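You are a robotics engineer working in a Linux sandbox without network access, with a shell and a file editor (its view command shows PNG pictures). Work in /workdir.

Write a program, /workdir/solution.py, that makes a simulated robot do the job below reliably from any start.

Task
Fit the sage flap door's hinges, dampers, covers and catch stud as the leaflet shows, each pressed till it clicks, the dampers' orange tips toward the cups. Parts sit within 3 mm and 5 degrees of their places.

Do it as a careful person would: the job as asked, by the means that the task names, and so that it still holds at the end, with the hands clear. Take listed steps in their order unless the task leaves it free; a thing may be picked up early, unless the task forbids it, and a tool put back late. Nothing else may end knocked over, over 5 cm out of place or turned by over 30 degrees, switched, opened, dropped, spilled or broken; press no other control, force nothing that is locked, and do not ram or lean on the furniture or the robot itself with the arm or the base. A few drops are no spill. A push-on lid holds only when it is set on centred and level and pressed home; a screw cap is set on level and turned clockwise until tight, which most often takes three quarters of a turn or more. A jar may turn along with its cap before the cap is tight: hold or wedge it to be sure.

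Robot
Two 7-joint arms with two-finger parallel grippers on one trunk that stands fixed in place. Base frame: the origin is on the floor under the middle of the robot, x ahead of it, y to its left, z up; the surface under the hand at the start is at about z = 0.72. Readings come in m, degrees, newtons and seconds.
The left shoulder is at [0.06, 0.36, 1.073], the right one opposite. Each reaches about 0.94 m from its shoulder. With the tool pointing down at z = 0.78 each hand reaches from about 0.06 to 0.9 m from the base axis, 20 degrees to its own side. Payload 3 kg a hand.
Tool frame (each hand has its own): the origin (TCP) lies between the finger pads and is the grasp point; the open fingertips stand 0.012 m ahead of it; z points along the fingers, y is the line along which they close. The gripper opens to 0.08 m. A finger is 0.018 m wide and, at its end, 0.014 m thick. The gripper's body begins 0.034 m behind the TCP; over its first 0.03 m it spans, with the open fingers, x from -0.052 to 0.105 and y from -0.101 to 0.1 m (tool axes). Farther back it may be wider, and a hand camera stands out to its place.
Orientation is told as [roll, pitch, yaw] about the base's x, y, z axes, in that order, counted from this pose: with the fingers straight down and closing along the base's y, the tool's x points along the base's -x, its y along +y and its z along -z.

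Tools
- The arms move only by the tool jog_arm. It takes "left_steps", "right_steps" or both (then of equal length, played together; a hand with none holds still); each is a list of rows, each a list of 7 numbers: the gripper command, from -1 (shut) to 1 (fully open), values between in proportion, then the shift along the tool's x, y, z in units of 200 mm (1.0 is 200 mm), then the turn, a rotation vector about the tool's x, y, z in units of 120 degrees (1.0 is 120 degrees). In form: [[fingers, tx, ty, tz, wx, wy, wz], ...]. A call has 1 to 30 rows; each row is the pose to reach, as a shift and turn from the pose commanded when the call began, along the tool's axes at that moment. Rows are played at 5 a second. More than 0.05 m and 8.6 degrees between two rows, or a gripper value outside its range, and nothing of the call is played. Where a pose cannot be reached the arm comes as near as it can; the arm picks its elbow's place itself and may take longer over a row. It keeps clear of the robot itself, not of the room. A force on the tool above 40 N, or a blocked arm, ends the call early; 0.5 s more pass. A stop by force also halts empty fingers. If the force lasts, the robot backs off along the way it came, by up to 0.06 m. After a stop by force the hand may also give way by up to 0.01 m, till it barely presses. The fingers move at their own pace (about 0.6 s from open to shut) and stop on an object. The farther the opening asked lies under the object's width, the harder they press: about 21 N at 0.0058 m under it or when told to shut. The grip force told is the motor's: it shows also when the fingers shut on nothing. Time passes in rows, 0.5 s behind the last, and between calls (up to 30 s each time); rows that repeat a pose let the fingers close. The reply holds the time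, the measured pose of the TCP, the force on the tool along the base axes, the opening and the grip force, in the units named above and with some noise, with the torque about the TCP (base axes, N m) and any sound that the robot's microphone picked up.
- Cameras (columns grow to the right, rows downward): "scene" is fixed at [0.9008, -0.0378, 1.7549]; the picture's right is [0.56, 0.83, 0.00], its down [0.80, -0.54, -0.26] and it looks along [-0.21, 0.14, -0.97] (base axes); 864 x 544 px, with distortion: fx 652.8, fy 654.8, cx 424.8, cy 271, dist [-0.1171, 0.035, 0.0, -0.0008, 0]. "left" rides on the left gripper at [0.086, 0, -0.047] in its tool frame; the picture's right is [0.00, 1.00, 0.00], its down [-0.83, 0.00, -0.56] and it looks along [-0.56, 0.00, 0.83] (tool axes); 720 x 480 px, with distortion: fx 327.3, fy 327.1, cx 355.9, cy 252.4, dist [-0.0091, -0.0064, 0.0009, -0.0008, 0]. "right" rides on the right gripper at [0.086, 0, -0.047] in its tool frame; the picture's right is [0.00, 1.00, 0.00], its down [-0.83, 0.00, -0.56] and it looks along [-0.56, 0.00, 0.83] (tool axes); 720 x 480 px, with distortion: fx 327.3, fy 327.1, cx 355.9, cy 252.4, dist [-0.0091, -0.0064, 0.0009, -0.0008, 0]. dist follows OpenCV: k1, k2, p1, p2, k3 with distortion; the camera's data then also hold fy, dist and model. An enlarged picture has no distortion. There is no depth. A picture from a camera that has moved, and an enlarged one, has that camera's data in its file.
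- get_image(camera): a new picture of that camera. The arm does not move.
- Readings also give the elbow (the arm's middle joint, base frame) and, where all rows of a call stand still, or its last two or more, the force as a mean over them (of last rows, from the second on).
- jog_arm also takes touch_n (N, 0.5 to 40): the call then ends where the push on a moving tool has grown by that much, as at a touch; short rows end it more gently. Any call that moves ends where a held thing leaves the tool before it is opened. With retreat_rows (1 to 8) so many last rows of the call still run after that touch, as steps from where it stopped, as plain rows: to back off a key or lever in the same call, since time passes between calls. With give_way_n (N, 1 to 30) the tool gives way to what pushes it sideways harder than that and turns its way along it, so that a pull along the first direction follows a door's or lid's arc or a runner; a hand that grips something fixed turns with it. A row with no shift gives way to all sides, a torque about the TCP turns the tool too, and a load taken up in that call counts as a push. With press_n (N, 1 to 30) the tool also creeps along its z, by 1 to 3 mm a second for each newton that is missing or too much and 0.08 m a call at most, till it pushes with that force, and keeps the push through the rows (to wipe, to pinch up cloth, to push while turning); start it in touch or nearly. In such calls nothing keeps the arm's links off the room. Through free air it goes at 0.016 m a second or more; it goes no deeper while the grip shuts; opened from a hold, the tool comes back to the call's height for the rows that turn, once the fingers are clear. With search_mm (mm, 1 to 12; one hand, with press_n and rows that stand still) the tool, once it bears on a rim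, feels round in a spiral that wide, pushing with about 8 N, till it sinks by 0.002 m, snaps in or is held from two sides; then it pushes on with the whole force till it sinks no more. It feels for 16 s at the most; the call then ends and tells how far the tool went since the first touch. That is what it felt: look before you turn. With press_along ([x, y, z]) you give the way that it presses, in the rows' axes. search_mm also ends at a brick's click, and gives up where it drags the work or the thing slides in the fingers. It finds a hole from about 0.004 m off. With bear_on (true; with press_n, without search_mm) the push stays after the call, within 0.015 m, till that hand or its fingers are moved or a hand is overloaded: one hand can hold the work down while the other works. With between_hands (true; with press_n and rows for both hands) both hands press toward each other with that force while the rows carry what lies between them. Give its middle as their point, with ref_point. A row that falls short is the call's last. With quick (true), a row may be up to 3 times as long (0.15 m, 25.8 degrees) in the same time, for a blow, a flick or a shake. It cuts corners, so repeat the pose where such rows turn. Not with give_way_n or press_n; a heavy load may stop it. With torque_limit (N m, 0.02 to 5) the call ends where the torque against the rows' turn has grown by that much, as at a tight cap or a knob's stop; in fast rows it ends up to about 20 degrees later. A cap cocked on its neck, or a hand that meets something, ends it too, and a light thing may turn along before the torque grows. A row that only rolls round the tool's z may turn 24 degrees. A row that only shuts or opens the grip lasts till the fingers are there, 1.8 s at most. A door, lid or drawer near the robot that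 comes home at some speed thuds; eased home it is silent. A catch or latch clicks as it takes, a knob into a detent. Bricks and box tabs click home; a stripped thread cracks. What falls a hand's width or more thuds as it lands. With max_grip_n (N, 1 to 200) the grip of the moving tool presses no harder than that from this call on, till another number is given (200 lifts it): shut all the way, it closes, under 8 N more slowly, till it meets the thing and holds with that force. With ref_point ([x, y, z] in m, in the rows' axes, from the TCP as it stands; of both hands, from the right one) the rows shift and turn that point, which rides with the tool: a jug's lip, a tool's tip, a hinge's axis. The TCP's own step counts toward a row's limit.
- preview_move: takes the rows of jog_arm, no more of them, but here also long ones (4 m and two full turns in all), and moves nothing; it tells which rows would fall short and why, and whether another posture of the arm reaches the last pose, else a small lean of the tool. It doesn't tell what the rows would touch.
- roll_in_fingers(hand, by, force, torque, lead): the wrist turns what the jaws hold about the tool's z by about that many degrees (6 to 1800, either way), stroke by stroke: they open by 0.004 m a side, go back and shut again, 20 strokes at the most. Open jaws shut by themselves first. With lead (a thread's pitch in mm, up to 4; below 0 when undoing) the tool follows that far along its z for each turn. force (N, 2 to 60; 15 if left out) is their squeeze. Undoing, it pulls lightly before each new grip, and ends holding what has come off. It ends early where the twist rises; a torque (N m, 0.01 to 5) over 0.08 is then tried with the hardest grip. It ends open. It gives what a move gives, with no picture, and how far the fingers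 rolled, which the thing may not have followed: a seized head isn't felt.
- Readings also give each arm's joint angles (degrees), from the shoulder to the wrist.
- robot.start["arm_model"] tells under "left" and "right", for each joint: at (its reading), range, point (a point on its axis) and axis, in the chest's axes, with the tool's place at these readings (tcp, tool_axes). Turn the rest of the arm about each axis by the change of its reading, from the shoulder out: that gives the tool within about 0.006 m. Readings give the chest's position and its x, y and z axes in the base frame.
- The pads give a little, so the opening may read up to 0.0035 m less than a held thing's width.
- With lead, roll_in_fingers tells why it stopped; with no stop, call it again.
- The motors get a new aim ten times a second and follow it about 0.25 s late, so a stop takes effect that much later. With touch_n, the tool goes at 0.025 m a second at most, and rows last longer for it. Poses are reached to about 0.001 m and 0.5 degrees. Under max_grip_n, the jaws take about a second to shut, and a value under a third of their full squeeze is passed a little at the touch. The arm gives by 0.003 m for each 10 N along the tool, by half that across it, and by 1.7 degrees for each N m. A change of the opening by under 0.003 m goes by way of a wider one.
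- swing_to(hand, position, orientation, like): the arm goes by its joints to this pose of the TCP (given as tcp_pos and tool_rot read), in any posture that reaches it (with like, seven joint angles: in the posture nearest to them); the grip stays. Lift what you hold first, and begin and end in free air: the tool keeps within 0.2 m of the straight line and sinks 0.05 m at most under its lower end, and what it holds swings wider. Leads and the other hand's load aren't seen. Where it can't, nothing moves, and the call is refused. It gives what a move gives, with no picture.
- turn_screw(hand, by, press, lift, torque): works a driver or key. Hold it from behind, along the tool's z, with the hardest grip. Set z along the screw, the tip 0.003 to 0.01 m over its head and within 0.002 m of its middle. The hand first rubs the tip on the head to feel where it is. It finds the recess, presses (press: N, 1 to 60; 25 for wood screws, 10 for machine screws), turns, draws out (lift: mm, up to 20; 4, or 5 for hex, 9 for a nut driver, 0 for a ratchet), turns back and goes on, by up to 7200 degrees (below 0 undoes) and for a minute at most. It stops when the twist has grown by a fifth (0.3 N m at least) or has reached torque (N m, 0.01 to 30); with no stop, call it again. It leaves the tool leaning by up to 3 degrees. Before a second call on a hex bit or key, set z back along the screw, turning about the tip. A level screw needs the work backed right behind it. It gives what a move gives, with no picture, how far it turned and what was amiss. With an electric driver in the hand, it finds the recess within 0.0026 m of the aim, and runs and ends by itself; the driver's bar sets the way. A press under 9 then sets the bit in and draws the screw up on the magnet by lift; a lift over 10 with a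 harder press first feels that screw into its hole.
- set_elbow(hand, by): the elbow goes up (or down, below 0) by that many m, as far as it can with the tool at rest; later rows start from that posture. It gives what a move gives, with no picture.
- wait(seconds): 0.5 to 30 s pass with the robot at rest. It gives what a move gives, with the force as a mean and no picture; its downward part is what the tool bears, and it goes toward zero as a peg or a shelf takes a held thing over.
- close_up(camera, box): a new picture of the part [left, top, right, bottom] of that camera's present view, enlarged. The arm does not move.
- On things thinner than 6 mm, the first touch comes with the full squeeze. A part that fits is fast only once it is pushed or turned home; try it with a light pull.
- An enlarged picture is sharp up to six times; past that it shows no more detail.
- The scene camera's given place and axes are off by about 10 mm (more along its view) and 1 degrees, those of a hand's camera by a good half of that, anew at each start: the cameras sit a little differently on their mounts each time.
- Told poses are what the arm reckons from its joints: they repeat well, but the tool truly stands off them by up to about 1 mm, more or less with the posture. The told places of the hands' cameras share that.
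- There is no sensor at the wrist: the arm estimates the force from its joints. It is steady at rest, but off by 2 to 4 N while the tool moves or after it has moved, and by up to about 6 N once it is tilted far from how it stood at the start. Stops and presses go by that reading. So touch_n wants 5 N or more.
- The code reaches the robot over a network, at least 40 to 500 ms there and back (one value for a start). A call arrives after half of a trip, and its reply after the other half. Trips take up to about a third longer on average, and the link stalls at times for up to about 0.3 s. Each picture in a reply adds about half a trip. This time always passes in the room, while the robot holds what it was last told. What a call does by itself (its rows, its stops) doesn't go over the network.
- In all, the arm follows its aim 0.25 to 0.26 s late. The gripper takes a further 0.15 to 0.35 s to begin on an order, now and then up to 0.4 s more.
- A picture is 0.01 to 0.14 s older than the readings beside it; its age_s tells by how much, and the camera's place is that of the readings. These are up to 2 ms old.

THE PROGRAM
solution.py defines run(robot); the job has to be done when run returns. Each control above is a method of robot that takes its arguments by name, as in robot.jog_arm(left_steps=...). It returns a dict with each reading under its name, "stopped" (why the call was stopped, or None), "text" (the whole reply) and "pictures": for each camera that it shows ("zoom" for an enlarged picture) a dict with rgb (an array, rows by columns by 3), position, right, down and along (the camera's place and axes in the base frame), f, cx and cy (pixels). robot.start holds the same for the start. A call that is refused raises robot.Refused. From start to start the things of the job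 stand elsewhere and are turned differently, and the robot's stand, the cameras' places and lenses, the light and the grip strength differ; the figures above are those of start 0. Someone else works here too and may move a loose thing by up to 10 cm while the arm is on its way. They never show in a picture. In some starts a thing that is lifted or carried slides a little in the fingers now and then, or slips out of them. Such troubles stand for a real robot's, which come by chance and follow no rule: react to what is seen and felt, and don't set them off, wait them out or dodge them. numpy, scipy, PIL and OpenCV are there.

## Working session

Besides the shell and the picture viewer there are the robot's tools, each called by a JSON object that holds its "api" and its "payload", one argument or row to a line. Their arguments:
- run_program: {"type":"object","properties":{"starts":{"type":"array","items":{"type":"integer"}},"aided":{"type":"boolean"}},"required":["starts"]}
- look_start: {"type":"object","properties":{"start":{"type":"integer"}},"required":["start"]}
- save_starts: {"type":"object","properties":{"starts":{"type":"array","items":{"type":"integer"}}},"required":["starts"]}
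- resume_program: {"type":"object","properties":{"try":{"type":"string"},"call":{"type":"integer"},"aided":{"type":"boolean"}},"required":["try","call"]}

Start 0 reads:
time_s: 0.0
left_tcp_pos: [0.4891, 0.1922, 0.9909]
left_tool_rot: [0.0, 0.1, 0.0]
left_contact_force: [0.0, 0.0, 0.0]
left_wrist_torque: [0.0, 0.0, 0.0]
left_width: 0.0801
left_grasp_force: 0.1
left_joint angles: [15.2, -8.6, 6.1, 141.2, 1.3, 47.4, 20.4]
left_elbow: [0.0909, 0.3431, 1.398]
right_tcp_pos: [0.5755, -0.2419, 0.9726]
right_tool_rot: [0.0, 0.0, -0.1]
right_contact_force: [0.0, 0.0, 0.0]
right_wrist_torque: [0.0, 0.0, 0.0]
right_width: 0.0801
right_grasp_force: 0.0
right_joint angles: [7.8, 4.1, 5.1, 129.1, -0.5, 46.8, 13.3]
right_elbow: [0.163, -0.3391, 1.3818]
chest position: [-0.0, -0.0001, 1.073]
chest axes: [[1.0, 0.0, 0.0], [0.0, 1.0, 0.0], [0.0, 0.0, 1.0]]
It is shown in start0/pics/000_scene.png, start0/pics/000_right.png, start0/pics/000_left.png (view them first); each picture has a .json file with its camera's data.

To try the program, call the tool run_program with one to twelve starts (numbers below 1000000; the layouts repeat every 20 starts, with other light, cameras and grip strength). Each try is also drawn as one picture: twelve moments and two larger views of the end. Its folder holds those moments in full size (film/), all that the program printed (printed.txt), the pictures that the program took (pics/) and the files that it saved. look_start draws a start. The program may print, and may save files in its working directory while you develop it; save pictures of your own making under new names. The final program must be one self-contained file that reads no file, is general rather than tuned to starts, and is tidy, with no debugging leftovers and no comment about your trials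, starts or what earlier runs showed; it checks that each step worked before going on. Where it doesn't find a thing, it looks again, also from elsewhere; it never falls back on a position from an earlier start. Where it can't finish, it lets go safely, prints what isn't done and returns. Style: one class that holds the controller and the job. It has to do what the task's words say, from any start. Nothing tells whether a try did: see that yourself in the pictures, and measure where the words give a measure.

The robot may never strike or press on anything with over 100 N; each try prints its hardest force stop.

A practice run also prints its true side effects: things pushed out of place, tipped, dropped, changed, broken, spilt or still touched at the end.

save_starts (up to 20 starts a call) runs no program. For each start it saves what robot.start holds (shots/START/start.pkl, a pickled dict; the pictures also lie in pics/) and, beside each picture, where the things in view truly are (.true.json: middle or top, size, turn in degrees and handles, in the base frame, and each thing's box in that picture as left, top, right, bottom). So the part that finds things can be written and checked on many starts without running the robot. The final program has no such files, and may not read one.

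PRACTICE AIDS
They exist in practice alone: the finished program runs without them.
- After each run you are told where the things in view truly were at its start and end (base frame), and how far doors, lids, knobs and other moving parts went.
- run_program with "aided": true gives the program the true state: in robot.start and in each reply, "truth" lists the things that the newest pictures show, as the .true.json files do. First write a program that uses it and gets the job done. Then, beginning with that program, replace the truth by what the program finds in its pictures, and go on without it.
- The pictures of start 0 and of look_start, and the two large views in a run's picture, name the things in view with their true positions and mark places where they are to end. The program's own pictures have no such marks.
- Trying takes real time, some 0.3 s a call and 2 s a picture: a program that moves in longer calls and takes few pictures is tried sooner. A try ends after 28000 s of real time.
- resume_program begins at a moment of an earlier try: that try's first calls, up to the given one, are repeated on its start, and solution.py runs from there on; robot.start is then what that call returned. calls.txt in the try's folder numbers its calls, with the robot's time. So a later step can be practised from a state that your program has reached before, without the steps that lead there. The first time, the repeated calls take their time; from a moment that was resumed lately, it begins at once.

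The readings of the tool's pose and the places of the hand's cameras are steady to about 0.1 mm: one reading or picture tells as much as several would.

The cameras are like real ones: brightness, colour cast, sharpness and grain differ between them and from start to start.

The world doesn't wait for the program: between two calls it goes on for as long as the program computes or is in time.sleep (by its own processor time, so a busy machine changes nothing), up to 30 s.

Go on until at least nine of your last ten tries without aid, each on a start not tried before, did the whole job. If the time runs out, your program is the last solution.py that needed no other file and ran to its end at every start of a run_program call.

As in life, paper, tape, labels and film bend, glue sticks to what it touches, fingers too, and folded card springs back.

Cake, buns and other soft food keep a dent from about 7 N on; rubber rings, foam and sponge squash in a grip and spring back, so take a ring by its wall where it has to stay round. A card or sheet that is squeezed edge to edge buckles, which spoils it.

```bash
cd /workdir && ls -laR . | head -50 && cat start0/pics/*.json; nproc; free -g; python3 -c "import cv2, scipy, numpy; print(cv2.__version__, scipy.__version__, numpy.__version__)"
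```

```text
.:
total 16
drwxr-xr-x  4 agent agent 4096 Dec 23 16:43 .
drwxr-xr-x 22 root  root  4096 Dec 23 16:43 ..
drwxr-xr-x  2 agent agent 4096 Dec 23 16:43 pics
drwxr-xr-x  3 agent agent 4096 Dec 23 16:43 start0

./pics:
total 8
drwxr-xr-x 2 agent agent 4096 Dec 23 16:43 .
drwxr-xr-x 4 agent agent 4096 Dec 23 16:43 ..

./start0:
total 12
drwxr-xr-x 3 agent agent 4096 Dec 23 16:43 .
drwxr-xr-x 4 agent agent 4096 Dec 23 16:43 ..
drwxr-xr-x 2 agent agent 4096 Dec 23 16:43 pics

./start0/pics:
total 1568
drwxr-xr-x 2 agent agent   4096 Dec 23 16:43 .
drwxr-xr-x 3 agent agent   4096 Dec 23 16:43 ..
-rw-r--r-- 1 agent agent    275 Jan  1  1970 000_left.json
-rw-r--r-- 1 agent agent 531241 Jan  1  1970 000_left.png
-rw-r--r-- 1 agent agent    275 Jan  1  1970 000_right.json
-rw-r--r-- 1 agent agent 402586 Jan  1  1970 000_right.png
-rw-r--r-- 1 agent agent    270 Jan  1  1970 000_scene.json
-rw-r--r-- 1 agent agent 645367 Jan  1  1970 000_scene.png
{"position": [0.4025, 0.1927, 1.0387], "right": [-0.0016, 1.0, 0.0012], "down": [0.8275, 0.0007, 0.5616], "along": [0.5616, 0.0019, -0.8275], "f": 327.3, "cx": 355.9, "cy": 252.4, "fy": 327.1, "dist": [-0.0091, -0.0064, 0.0009, -0.0008, 0], "model": "radial", "age_s": 0.098}{"position": [0.4904, -0.242, 1.0197], "right": [0.0004, 1.0, 0.0016], "down": [0.8269, -0.0011, 0.5623], "along": [0.5623, 0.0011, -0.8269], "f": 327.3, "cx": 355.9, "cy": 252.4, "fy": 327.1, "dist": [-0.0091, -0.0064, 0.0009, -0.0008, 0], "model": "radial", "age_s": 0.079}{"position": [0.9008, -0.0378, 1.7549], "right": [0.56, 0.8285, 0.0], "down": [0.801, -0.5415, -0.2552], "along": [-0.2115, 0.1429, -0.9669], "f": 652.8, "cx": 424.8, "cy": 271.0, "fy": 654.8, "dist": [-0.1171, 0.035, 0.0, -0.0008, 0], "model": "radial", "age_s": 0.078}2
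               total        used        free      shared  buff/cache   available
Mem:               3           0           3           0           0           3
Swap:              0           0           0
4.12.0 1.16.1 2.3.5
```

View /workdir/start0/pics/000_scene.png

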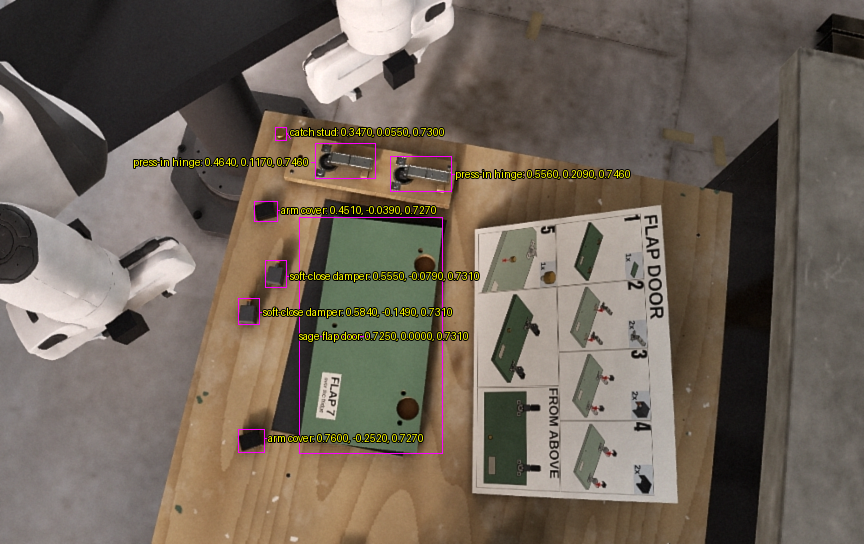

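View /workdir/start0/pics/000_right.png

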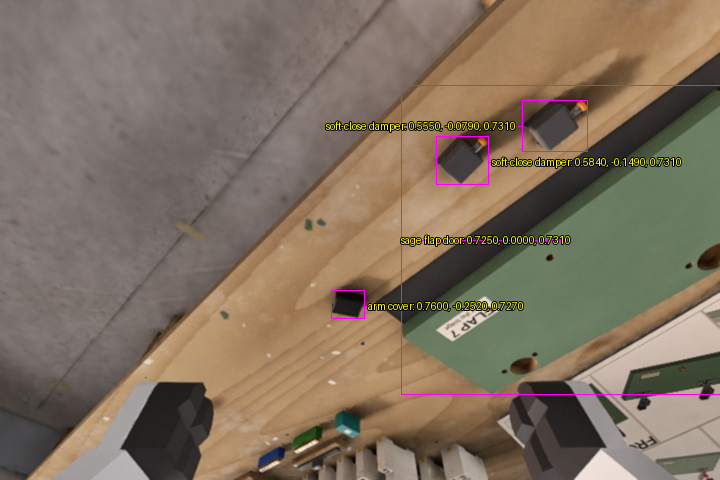

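View /workdir/start0/pics/000_left.png

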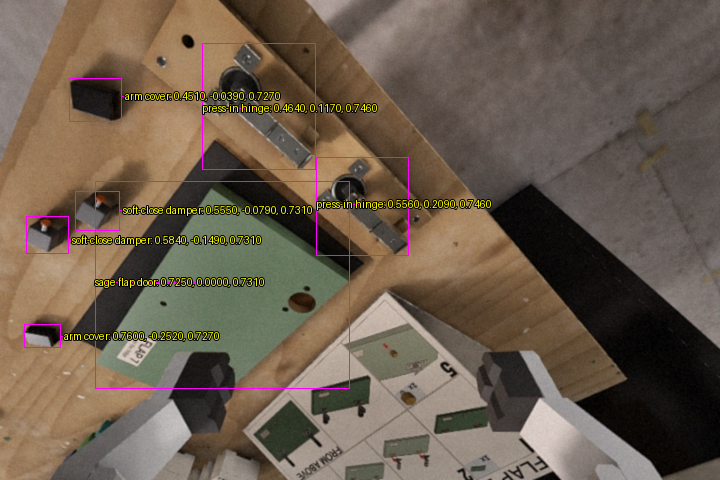

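{"api": "save_starts", "payload": {
  "starts": [0,1,2,3,4,5,6,7,8,9,10,11,12,13,14,15,16,17,18,19]
}}

```text
shots/0: start.pkl, pics/000_scene.true.json, pics/000_right.true.json, pics/000_left.true.json
shots/1: start.pkl, pics/000_scene.true.json, pics/000_right.true.json, pics/000_left.true.json
shots/2: start.pkl, pics/000_scene.true.json, pics/000_right.true.json, pics/000_left.true.json
shots/3: start.pkl, pics/000_scene.true.json, pics/000_right.true.json, pics/000_left.true.json
shots/4: start.pkl, pics/000_scene.true.json, pics/000_right.true.json, pics/000_left.true.json
shots/5: start.pkl, pics/000_scene.true.json, pics/000_right.true.json, pics/000_left.true.json
shots/6: start.pkl, pics/000_scene.true.json, pics/000_right.true.json, pics/000_left.true.json
shots/7: start.pkl, pics/000_scene.true.json, pics/000_right.true.json, pics/000_left.true.json
shots/8: start.pkl, pics/000_scene.true.json, pics/000_right.true.json, pics/000_left.true.json
shots/9: start.pkl, pics/000_scene.true.json, pics/000_right.true.json, pics/000_left.true.json
shots/10: start.pkl, pics/000_scene.true.json, pics/000_right.true.json, pics/000_left.true.json
shots/11: start.pkl, pics/000_scene.true.json, pics/000_right.true.json, pics/000_left.true.json
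shots/12: start.pkl, pics/000_scene.true.json, pics/000_right.true.json, pics/000_left.true.json
shots/13: start.pkl, pics/000_scene.true.json, pics/000_right.true.json, pics/000_left.true.json
shots/14: start.pkl, pics/000_scene.true.json, pics/000_right.true.json, pics/000_left.true.json
shots/15: start.pkl, pics/000_scene.true.json, pics/000_right.true.json, pics/000_left.true.json
shots/16: start.pkl, pics/000_scene.true.json, pics/000_right.true.json, pics/000_left.true.json
shots/17: start.pkl, pics/000_scene.true.json, pics/000_right.true.json, pics/000_left.true.json
shots/18: start.pkl, pics/000_scene.true.json, pics/000_right.true.json, pics/000_left.true.json
shots/19: start.pkl, pics/000_scene.true.json, pics/000_right.true.json, pics/000_left.true.json
```

```bash
cd /workdir && ls shots/0 shots/0/pics && cat shots/0/pics/000_scene.true.json && python3 -c "
import pickle
s=pickle.load(open('shots/0/start.pkl','rb'))
for k,v in s.items():
    if k=='pictures':
        for c,p in v.items(): print(c,{a:(b if a!='rgb' else b.shape) for a,b in p.items()})
    else: print(k,repr(v))
"
```

```text
shots/0:
pics
start.pkl

shots/0/pics:
000_left.json
000_left.png
000_left.true.json
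000_right.json
000_right.png
000_right.true.json
000_scene.json
000_scene.png
000_scene.true.json
{"time_s": 0.0, "things": [{"name": "sage flap door", "centre": [0.725, 0.0, 0.731], "size": [0.36, 0.18, 0.019], "yaw": -41.0, "tilt": 0, "foot_top_z": [0.722, 0.741], "box": [299, 217, 442, 453]}, {"name": "press-in hinge", "centre": [0.464, 0.117, 0.746], "size": [0.062, 0.096, 0.038], "yaw": -45.0, "tilt": 0, "foot_top_z": [0.726, 0.765], "box": [315, 143, 375, 178]}, {"name": "soft-close damper", "centre": [0.555, -0.079, 0.731], "size": [0.024, 0.039, 0.023], "yaw": -133.0, "tilt": 0, "foot_top_z": [0.72, 0.743], "box": [265, 260, 286, 287]}, {"name": "arm cover", "centre": [0.451, -0.039, 0.727], "size": [0.024, 0.033, 0.015], "yaw": -19.0, "tilt": 0, "foot_top_z": [0.72, 0.735], "box": [254, 201, 277, 221]}, {"name": "press-in hinge", "centre": [0.556, 0.209, 0.746], "size": [0.062, 0.096, 0.038], "yaw": -45.0, "tilt": 0, "foot_top_z": [0.726, 0.765], "box": [390, 156, 451, 191]}, {"name": "soft-close damper", "centre": [0.584, -0.149, 0.731], "size": [0.024, 0.039, 0.023], "yaw": -127.0, "tilt": 0, "foot_top_z": [0.72, 0.743], "box": [238, 298, 259, 324]}, {"name": "arm cover", "centre": [0.76, -0.252, 0.727], "size": [0.024, 0.033, 0.015], "yaw": -15.0, "tilt": 0, "foot_top_z": [0.72, 0.735], "box": [238, 429, 264, 452]}, {"name": "catch stud", "centre": [0.347, 0.055, 0.73], "size": [0.018, 0.018, 0.02], "yaw": -108.0, "tilt": 0, "foot_top_z": [0.72, 0.74], "box": [275, 127, 286, 140]}]}stopped None
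text 'time_s: 0.0\nleft_tcp_pos: [0.4891, 0.1922, 0.9909]\nleft_tool_rot: [0.0, 0.1, 0.0]\nleft_contact_force: [0.0, 0.0, 0.0]\nleft_wrist_torque: [0.0, 0.0, 0.0]\nleft_width: 0.0801\nleft_grasp_force: 0.1\nleft_joint angles: [15.2, -8.6, 6.1, 141.2, 1.3, 47.4, 20.4]\nleft_elbow: [0.0909, 0.3431, 1.398]\nright_tcp_pos: [0.5755, -0.2419, 0.9726]\nright_tool_rot: [0.0, 0.0, -0.1]\nright_contact_force: [0.0, 0.0, 0.0]\nright_wrist_torque: [0.0, 0.0, 0.0]\nright_width: 0.0801\nright_grasp_force: 0.0\nright_joint angles: [7.8, 4.1, 5.1, 129.1, -0.5, 46.8, 13.3]\nright_elbow: [0.163, -0.3391, 1.3818]\nchest position: [-0.0, -0.0001, 1.073]\nchest axes: [[1.0, 0.0, 0.0], [0.0, 1.0, 0.0], [0.0, 0.0, 1.0]]'
time_s 0.0
left_tcp_pos [0.4891, 0.1922, 0.9909]
left_tool_rot [0.0, 0.1, 0.0]
left_contact_force [0.0, 0.0, 0.0]
left_wrist_torque [0.0, 0.0, 0.0]
left_width 0.0801
left_grasp_force 0.1
left_joint angles [15.2, -8.6, 6.1, 141.2, 1.3, 47.4, 20.4]
left_elbow [0.0909, 0.3431, 1.398]
right_tcp_pos [0.5755, -0.2419, 0.9726]
right_tool_rot [0.0, 0.0, -0.1]
right_contact_force [0.0, 0.0, 0.0]
right_wrist_torque [0.0, 0.0, 0.0]
right_width 0.0801
right_grasp_force 0.0
right_joint angles [7.8, 4.1, 5.1, 129.1, -0.5, 46.8, 13.3]
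right_elbow [0.163, -0.3391, 1.3818]
chest position [-0.0, -0.0001, 1.073]
chest axes [[1.0, 0.0, 0.0], [0.0, 1.0, 0.0], [0.0, 0.0, 1.0]]
scene {'position': array([ 0.9008, -0.0378,  1.7549]), 'right': array([0.56  , 0.8285, 0.    ]), 'down': array([ 0.801 , -0.5415, -0.2552]), 'along': array([-0.2115,  0.1429, -0.9669]), 'f': 652.8, 'cx': 424.8, 'cy': 271.0, 'fy': 654.8, 'dist': array([-0.1171,  0.035 ,  0.    , -0.0008,  0.    ]), 'model': 'radial', 'age_s': 0.078, 'rgb': (544, 864, 3)}
right {'position': array([ 0.4904, -0.242 ,  1.0197]), 'right': array([4.0e-04, 1.0e+00, 1.6e-03]), 'down': array([ 0.8269, -0.0011,  0.5623]), 'along': array([ 0.5623,  0.0011, -0.8269]), 'f': 327.3, 'cx': 355.9, 'cy': 252.4, 'fy': 327.1, 'dist': array([-0.0091, -0.0064,  0.0009, -0.0008,  0.    ]), 'model': 'radial', 'age_s': 0.079, 'rgb': (480, 720, 3)}
left {'position': array([0.4025, 0.1927, 1.0387]), 'right': array([-0.0016,  1.    ,  0.0012]), 'down': array([8.275e-01, 7.000e-04, 5.616e-01]), 'along': array([ 0.5616,  0.0019, -0.8275]), 'f': 327.3, 'cx': 355.9, 'cy': 252.4, 'fy': 327.1, 'dist': array([-0.0091, -0.0064,  0.0009, -0.0008,  0.    ]), 'model': 'radial', 'age_s': 0.098, 'rgb': (480, 720, 3)}
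arm_model {'left': {'at': [15.23, -8.56, 6.1, 141.21, 1.27, 47.37, 20.45], 'range': [[-164.0, 164.0], [-99.0, 99.0], [-164.0, 164.0], [6.0, 174.0], [-164.0, 164.0], [-33.0, 179.0], [-209.0, 119.0]], 'point': [[0.06, 0.36, 0.0], [0.06, 0.36, 0.0], [0.0146, 0.3724, 0.3125], [0.0906, 0.3426, 0.3247], [0.4069, 0.2229, 0.125], [0.4069, 0.2229, 0.125], [0.4892, 0.1922, 0.0179]], 'axis': [[0.0, 0.0, -1.0], [0.2627, 0.9649, 0.0], [0.1436, -0.0391, -0.9889], [0.3627, 0.9318, 0.0158], [-0.6888, 0.2566, 0.678], [0.3486, 0.9373, -0.0005], [0.0011, 0.0001, 1.0]], 'slides': [False, False, False, False, False, False, False], 'tcp': [0.4891, 0.1922, -0.0821], 'tool_axes': [[-1.0, -0.0007, 0.0011], [-0.0007, 1.0, -0.0001], [-0.0011, -0.0001, -1.0]]}, 'right': {'at': [7.78, 4.11, 5.14, 129.13, -0.47, 46.8, 13.28], 'range': [[-164.0, 164.0], [-99.0, 99.0], [-164.0, 164.0], [6.0, 174.0], [-164.0, 164.0], [-33.0, 179.0], [-209.0, 119.0]], 'point': [[0.06, -0.36, 0.0], [0.06, -0.36, 0.0], [0.0824, -0.3569, 0.3152], [0.1626, -0.3385, 0.3093], [0.4902, -0.2621, 0.1065], [0.4902, -0.2621, 0.1065], [0.5758, -0.242, -0.0005]], 'axis': [[0.0, 0.0, 1.0], [-0.1353, 0.9908, 0.0], [0.0709, 0.0097, 0.9974], [-0.2233, 0.9747, 0.0064], [0.7094, 0.167, -0.6847], [-0.2288, 0.9735, 0.0005], [-0.0004, 0.0004, -1.0]], 'slides': [False, False, False, False, False, False, False], 'tcp': [0.5757, -0.2419, -0.1005], 'tool_axes': [[-1.0, 0.0009, 0.0004], [0.0009, 1.0, 0.0004], [-0.0004, 0.0004, -1.0]]}}
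```

```bash
cd /workdir && mkdir -p w && python3 -c "
import cv2,numpy as np
for g in range(5):
    ims=[cv2.imread(f'shots/{i}/pics/000_scene.png') for i in range(4*g,4*g+4)]
    cv2.imwrite(f'w/m{g}.png',np.vstack([np.hstack(ims[:2]),np.hstack(ims[2:])]))
"
```

```text
(no output)
```

View /workdir/w/m0.png

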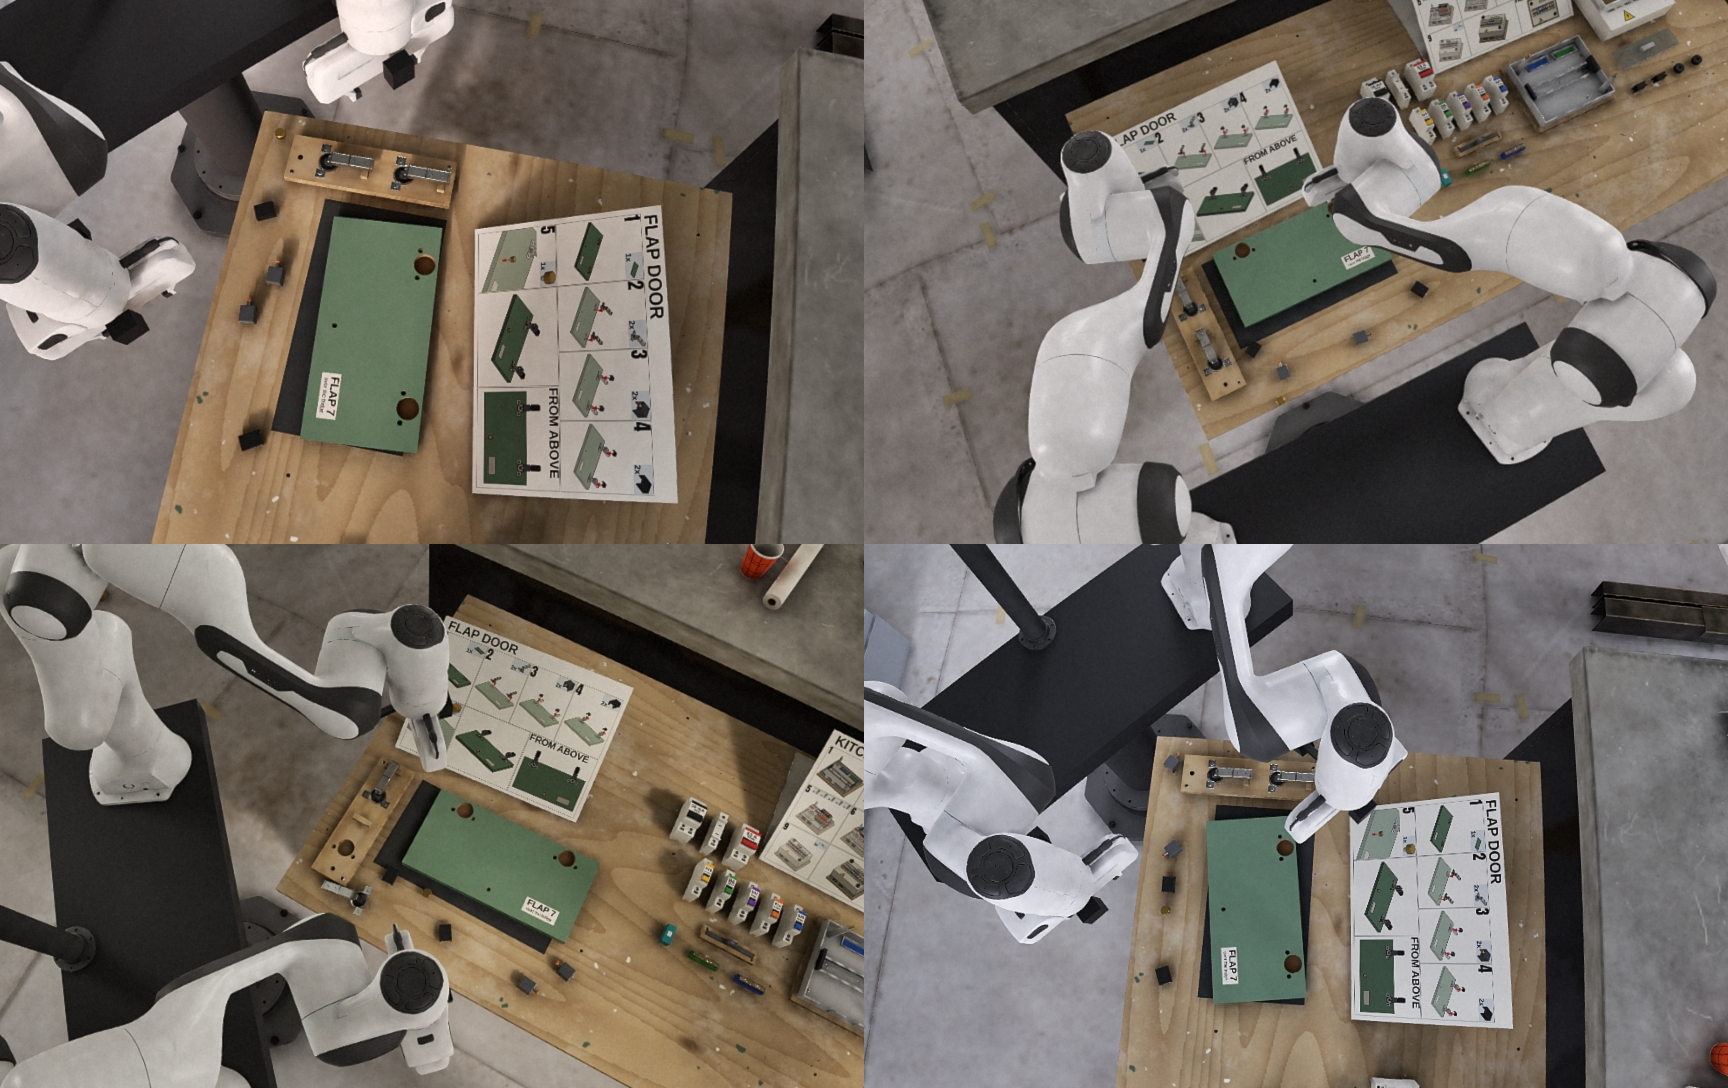

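View /workdir/w/m1.png

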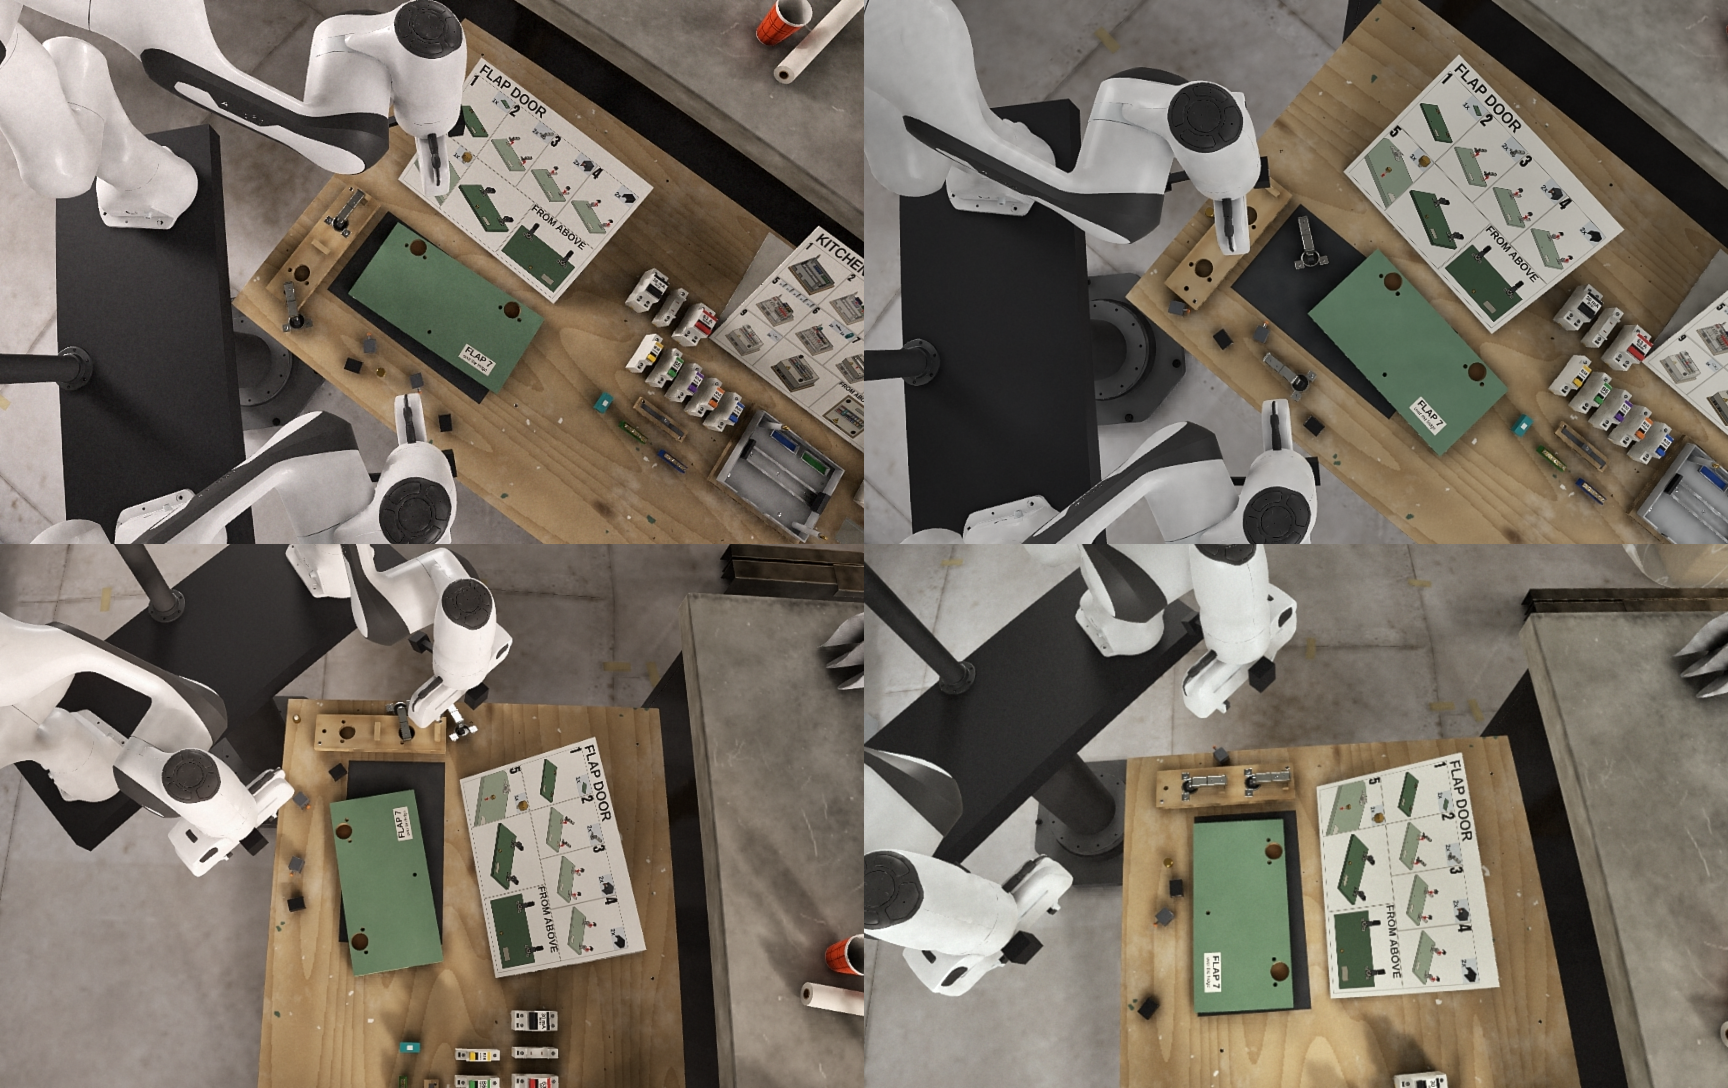

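```bash
cd /workdir && python3 -c "
import json,pickle
for i in range(20):
    t=json.load(open(f'shots/{i}/pics/000_scene.true.json'))['things']
    s=pickle.load(open(f'shots/{i}/start.pkl','rb'))
    print(i, s['pictures']['scene']['position'], s['left_tcp_pos'], s['right_tcp_pos'], s['chest position'])
    print('   ',' | '.join(f\"{x['name'].split()[-1]} {x['centre']} {x['yaw']:.0f}\"+(' tilt%d'%x['tilt'] if x['tilt'] else '') for x in t), t[0]['size'])
"
```

```text
0 [ 0.9008 -0.0378  1.7549] [0.4891, 0.1922, 0.9909] [0.5755, -0.2419, 0.9726] [-0.0, -0.0001, 1.073]
    door [0.725, 0.0, 0.731] -41 | hinge [0.464, 0.117, 0.746] -45 | damper [0.555, -0.079, 0.731] -133 | cover [0.451, -0.039, 0.727] -19 | hinge [0.556, 0.209, 0.746] -45 | damper [0.584, -0.149, 0.731] -127 | cover [0.76, -0.252, 0.727] -15 | stud [0.347, 0.055, 0.73] -108 [0.36, 0.18, 0.019]
1 [0.2236 0.0753 2.1155] [0.6452, 0.1603, 1.0319] [0.5386, -0.2265, 0.986] [0.0, -0.0, 1.073]
    door [0.51, -0.116, 0.731] -91 | hinge [0.411, 0.155, 0.746] -90 | damper [0.293, -0.156, 0.731] -7 | cover [0.331, -0.318, 0.727] -61 | hinge [0.541, 0.155, 0.746] -90 | damper [0.306, 0.033, 0.731] 85 | cover [0.373, 0.07, 0.729] 32 tilt5 | stud [0.25, 0.064, 0.73] 59 | leaflet [0.785, -0.034, 0.794] -88 | cartridge [0.535, -0.495, 0.732] -90 | breaker [0.664, -0.505, 0.761] -90 | switch [0.775, -0.44, 0.761] -90 | breaker [0.664, -0.555, 0.761] -90 | base [0.775, -0.5, 0.749] -90 | bar [0.523, -0.58, 0.731] -90 [0.36, 0.18, 0.019]
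2 [ 0.4488 -0.3779  2.0115] [0.5836, 0.1286, 1.033] [0.4567, -0.2984, 1.0029] [-0.0, -0.0, 1.0731]
    door [0.702, -0.058, 0.731] -43 | hinge [0.383, -0.032, 0.733] 50 tilt19 | damper [0.678, -0.306, 0.731] 38 | cover [0.553, -0.161, 0.727] -14 | hinge [0.52, 0.174, 0.746] -45 | damper [0.753, -0.294, 0.731] -149 | cover [0.48, -0.019, 0.729] 137 tilt5 | stud [0.54, -0.075, 0.73] -161 | leaflet [0.823, 0.238, 0.794] -41 [0.36, 0.18, 0.019]
3 [ 0.7297 -0.0132  1.8521] [0.619, 0.19, 1.0085] [0.4748, -0.1979, 1.0025] [0.0, -0.0001, 1.073]
    door [0.634, -0.02, 0.731] -37 | hinge [0.393, 0.117, 0.746] -45 | damper [0.287, 0.048, 0.731] -165 | cover [0.484, -0.123, 0.727] 47 | hinge [0.485, 0.209, 0.746] -45 | damper [0.434, -0.076, 0.731] -2 | cover [0.618, -0.243, 0.727] 67 | stud [0.522, -0.159, 0.73] 15 | leaflet [0.867, 0.235, 0.794] -42 [0.36, 0.18, 0.019]
4 [ 0.5488 -0.0781  1.7703] [0.6102, 0.2427, 1.0343] [0.5293, -0.2267, 0.9781] [0.0, -0.0002, 1.073]
    door [0.621, 0.02, 0.731] -42 | hinge [0.313, 0.065, 0.738] 4 tilt3 | damper [0.457, -0.031, 0.731] 175 | cover [0.419, -0.071, 0.727] -116 | hinge [0.45, 0.244, 0.746] -45 | damper [0.541, -0.124, 0.731] 6 | cover [0.585, -0.208, 0.727] -2 | stud [0.473, -0.092, 0.73] 7 | leaflet [0.815, 0.252, 0.794] -48 | cartridge [0.905, -0.219, 0.732] -45 [0.36, 0.18, 0.019]
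5 [ 0.5631 -0.0116  1.8935] [0.5015, 0.2007, 1.0536] [0.5318, -0.1984, 0.9705] [-0.0, 0.0002, 1.0731]
    door [0.775, -0.061, 0.731] -53 | hinge [0.545, -0.078, 0.733] 48 tilt19 | damper [0.355, 0.059, 0.731] 71 | cover [0.431, -0.006, 0.727] -149 | hinge [0.607, 0.162, 0.735] 5 tilt19 | damper [0.507, 0.003, 0.731] 150 | cover [0.587, -0.181, 0.727] 44 | stud [0.426, 0.237, 0.73] 158 [0.36, 0.18, 0.019]
6 [ 0.901  -0.1937  2.1014] [0.5677, 0.2153, 1.0324] [0.5071, -0.2023, 1.0347] [0.0001, 0.0001, 1.073]
    door [0.667, -0.066, 0.731] 146 | hinge [0.438, 0.2, 0.738] -122 tilt3 | damper [0.425, -0.079, 0.731] 93 | cover [0.424, 0.02, 0.727] 174 | hinge [0.512, 0.29, 0.733] 70 tilt19 | damper [0.52, -0.182, 0.731] 25 | cover [0.578, -0.23, 0.727] -29 | stud [0.266, 0.037, 0.73] -80 tilt180 | leaflet [0.877, 0.205, 0.794] -35 [0.36, 0.18, 0.019]
7 [ 0.8727 -0.028   1.7522] [0.5175, 0.2822, 1.0559] [0.5435, -0.1898, 1.034] [-0.0, 0.0, 1.073]
    door [0.695, 0.046, 0.731] -46 | hinge [0.464, 0.188, 0.746] -45 | damper [0.434, 0.262, 0.731] -99 | cover [0.568, -0.003, 0.727] 48 | hinge [0.556, 0.28, 0.746] -45 | damper [0.591, -0.063, 0.731] -3 | cover [0.686, -0.198, 0.727] -175 | stud [0.522, 0.023, 0.73] -81 [0.36, 0.18, 0.019]
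8 [ 0.7729 -0.0716  1.7197] [0.4435, 0.4262, 0.9996] [0.4796, -0.073, 0.9708] [-0.0001, -0.0001, 1.0731]
    door [0.646, 0.141, 0.731] -48 | hinge [0.393, 0.259, 0.746] -45 | damper [0.455, 0.131, 0.731] 109 | cover [0.391, 0.119, 0.727] -128 | hinge [0.485, 0.351, 0.746] -45 | damper [0.29, 0.181, 0.731] -171 | cover [0.497, 0.072, 0.727] -6 | stud [0.576, 0.424, 0.73] -126 [0.36, 0.18, 0.019]
9 [ 0.6619 -0.2555  2.1796] [0.6164, 0.1501, 0.9621] [0.4788, -0.3151, 1.0226] [-0.0001, -0.0, 1.073]
    door [0.536, -0.164, 0.731] -100 | hinge [0.461, 0.105, 0.746] -90 | damper [0.352, 0.042, 0.731] 162 | cover [0.352, -0.422, 0.727] 72 | hinge [0.572, 0.132, 0.738] -172 tilt3 | damper [0.341, -0.128, 0.731] -104 | cover [0.356, -0.063, 0.727] -140 | stud [0.374, -0.199, 0.73] -104 | cartridge [0.585, -0.545, 0.732] -90 | breaker [0.714, -0.555, 0.761] -90 | bar [0.573, -0.63, 0.731] -90 [0.36, 0.18, 0.019]
10 [ 0.9815 -0.1882  1.733 ] [0.6251, 0.1925, 1.0489] [0.5084, -0.2119, 1.0571] [-0.0002, 0.0001, 1.0731]
    door [0.755, -0.095, 0.731] 134 | hinge [0.464, 0.046, 0.746] -45 | damper [0.487, -0.04, 0.731] 107 | cover [0.365, -0.041, 0.727] -38 | hinge [0.605, 0.115, 0.744] 5 tilt4 | damper [0.688, -0.24, 0.731] 114 | cover [0.547, -0.157, 0.727] -108 | stud [0.457, -0.13, 0.73] -160 | leaflet [0.922, 0.19, 0.794] -41 [0.36, 0.18, 0.019]
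11 [ 0.8329 -0.1699  1.7383] [0.6534, 0.1943, 1.0177] [0.62, -0.2608, 1.0486] [-0.0001, -0.0, 1.0731]
    door [0.764, -0.04, 0.731] -44 | hinge [0.499, 0.082, 0.746] -45 | damper [0.507, -0.061, 0.731] -16 | cover [0.625, -0.098, 0.729] 163 tilt5 | hinge [0.591, 0.174, 0.746] -45 | damper [0.541, -0.131, 0.731] 160 | cover [0.723, -0.217, 0.727] 70 | stud [0.398, 0.022, 0.73] 87 | leaflet [0.944, 0.2, 0.794] -49 [0.36, 0.18, 0.019]
12 [ 0.7404 -0.0417  1.7797] [0.5477, 0.3901, 1.053] [0.5112, -0.14, 1.0116] [0.0, -0.0001, 1.0729]
    door [0.636, 0.069, 0.731] 135 | hinge [0.358, 0.223, 0.746] -45 | damper [0.339, 0.104, 0.731] 127 | cover [0.538, -0.022, 0.727] -28 | hinge [0.45, 0.315, 0.746] -45 | damper [0.407, 0.088, 0.731] -1 | cover [0.448, 0.036, 0.727] 29 | stud [0.45, 0.207, 0.732] -157 | leaflet [0.853, 0.275, 0.794] -53 [0.36, 0.18, 0.019]
13 [0.7989 0.0558 1.7679] [0.551, 0.3777, 0.9705] [0.6091, -0.13, 1.0205] [0.0001, -0.0001, 1.073]
    door [0.653, 0.121, 0.731] -43 | hinge [0.393, 0.259, 0.746] -45 | damper [0.4, 0.162, 0.731] -56 | cover [0.54, 0.02, 0.727] -174 | hinge [0.509, 0.407, 0.738] 107 tilt3 | damper [0.636, -0.096, 0.731] -117 | cover [0.688, -0.153, 0.727] 140 | stud [0.425, 0.104, 0.73] 14 | leaflet [0.89, 0.345, 0.794] -53 | cartridge [0.94, -0.113, 0.732] -45 [0.36, 0.18, 0.019]
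14 [0.8594 0.0942 1.7269] [0.4267, 0.3437, 1.0575] [0.573, -0.1087, 0.979] [0.0, 0.0, 1.0729]
    door [0.616, 0.04, 0.731] -44 | hinge [0.358, 0.153, 0.746] -45 | damper [0.367, 0.251, 0.731] 136 | cover [0.56, -0.17, 0.727] -162 | hinge [0.45, 0.244, 0.746] -45 | damper [0.616, -0.202, 0.731] 89 | cover [0.496, -0.036, 0.729] -37 tilt4 | stud [0.534, -0.112, 0.73] 131 | cartridge [0.905, -0.219, 0.732] -45 [0.36, 0.18, 0.019]
15 [ 0.68   -0.217   1.7652] [0.5817, 0.1321, 1.01] [0.5321, -0.3388, 1.0615] [-0.0, 0.0002, 1.073]
    door [0.613, -0.042, 0.731] -51 | hinge [0.393, 0.117, 0.746] -45 | damper [0.489, -0.167, 0.731] -151 | cover [0.553, -0.195, 0.727] 149 | hinge [0.485, 0.209, 0.746] -45 | damper [0.414, -0.052, 0.731] -123 | cover [0.571, -0.249, 0.727] 29 | stud [0.28, 0.06, 0.73] -75 | leaflet [0.852, 0.174, 0.794] -44 [0.36, 0.18, 0.019]
16 [0.6469 0.1433 1.7886] [0.479, 0.19, 1.0163] [0.5219, -0.2911, 1.0437] [-0.0001, -0.0001, 1.0727]
    door [0.696, -0.051, 0.731] -51 | hinge [0.325, 0.059, 0.733] -17 tilt19 | damper [0.566, -0.138, 0.731] -159 | cover [0.463, -0.036, 0.727] 161 | hinge [0.52, 0.174, 0.746] -45 | damper [0.473, -0.097, 0.731] -32 | cover [0.778, -0.295, 0.727] 115 | stud [0.603, -0.225, 0.73] -57 [0.36, 0.18, 0.019]
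17 [ 0.4948 -0.2474  1.8408] [0.5544, 0.1454, 0.9692] [0.4569, -0.3261, 1.0674] [0.0001, -0.0, 1.073]
    door [0.498, -0.154, 0.731] 90 | hinge [0.411, 0.155, 0.746] -90 | damper [0.299, 0.032, 0.731] -98 | cover [0.362, 0.076, 0.727] 172 | hinge [0.268, 0.12, 0.733] 170 tilt19 | damper [0.358, -0.079, 0.731] 3 | cover [0.274, -0.11, 0.727] 14 | stud [0.313, 0.21, 0.73] 140 | cartridge [0.535, -0.495, 0.732] -90 | breaker [0.664, -0.505, 0.761] -90 | bar [0.523, -0.58, 0.731] -90 | breaker [0.664, -0.555, 0.761] -90 [0.36, 0.18, 0.019]
18 [0.9647 0.1798 1.7431] [0.4716, 0.2567, 1.022] [0.6008, -0.1751, 1.0109] [-0.0, -0.0001, 1.0731]
    door [0.727, 0.064, 0.731] -45 | hinge [0.464, 0.188, 0.746] -45 | damper [0.56, -0.06, 0.731] 43 | cover [0.5, 0.024, 0.727] 46 | hinge [0.556, 0.28, 0.746] -45 | damper [0.42, 0.056, 0.731] 82 | cover [0.816, -0.181, 0.727] -22 | stud [0.623, 0.262, 0.732] -60 [0.36, 0.18, 0.019]
19 [ 0.7983 -0.0649  1.7835] [0.4641, 0.221, 0.9875] [0.5462, -0.1889, 1.0021] [-0.0, 0.0, 1.0729]
    door [0.631, 0.012, 0.731] -48 | hinge [0.358, 0.153, 0.746] -45 | damper [0.494, -0.133, 0.731] -129 | cover [0.512, -0.067, 0.727] -70 | hinge [0.45, 0.244, 0.746] -45 | damper [0.374, -0.015, 0.731] -109 | cover [0.582, -0.21, 0.727] 142 | stud [0.458, -0.024, 0.73] -151 | cartridge [0.905, -0.219, 0.732] -45 [0.36, 0.18, 0.019]
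```

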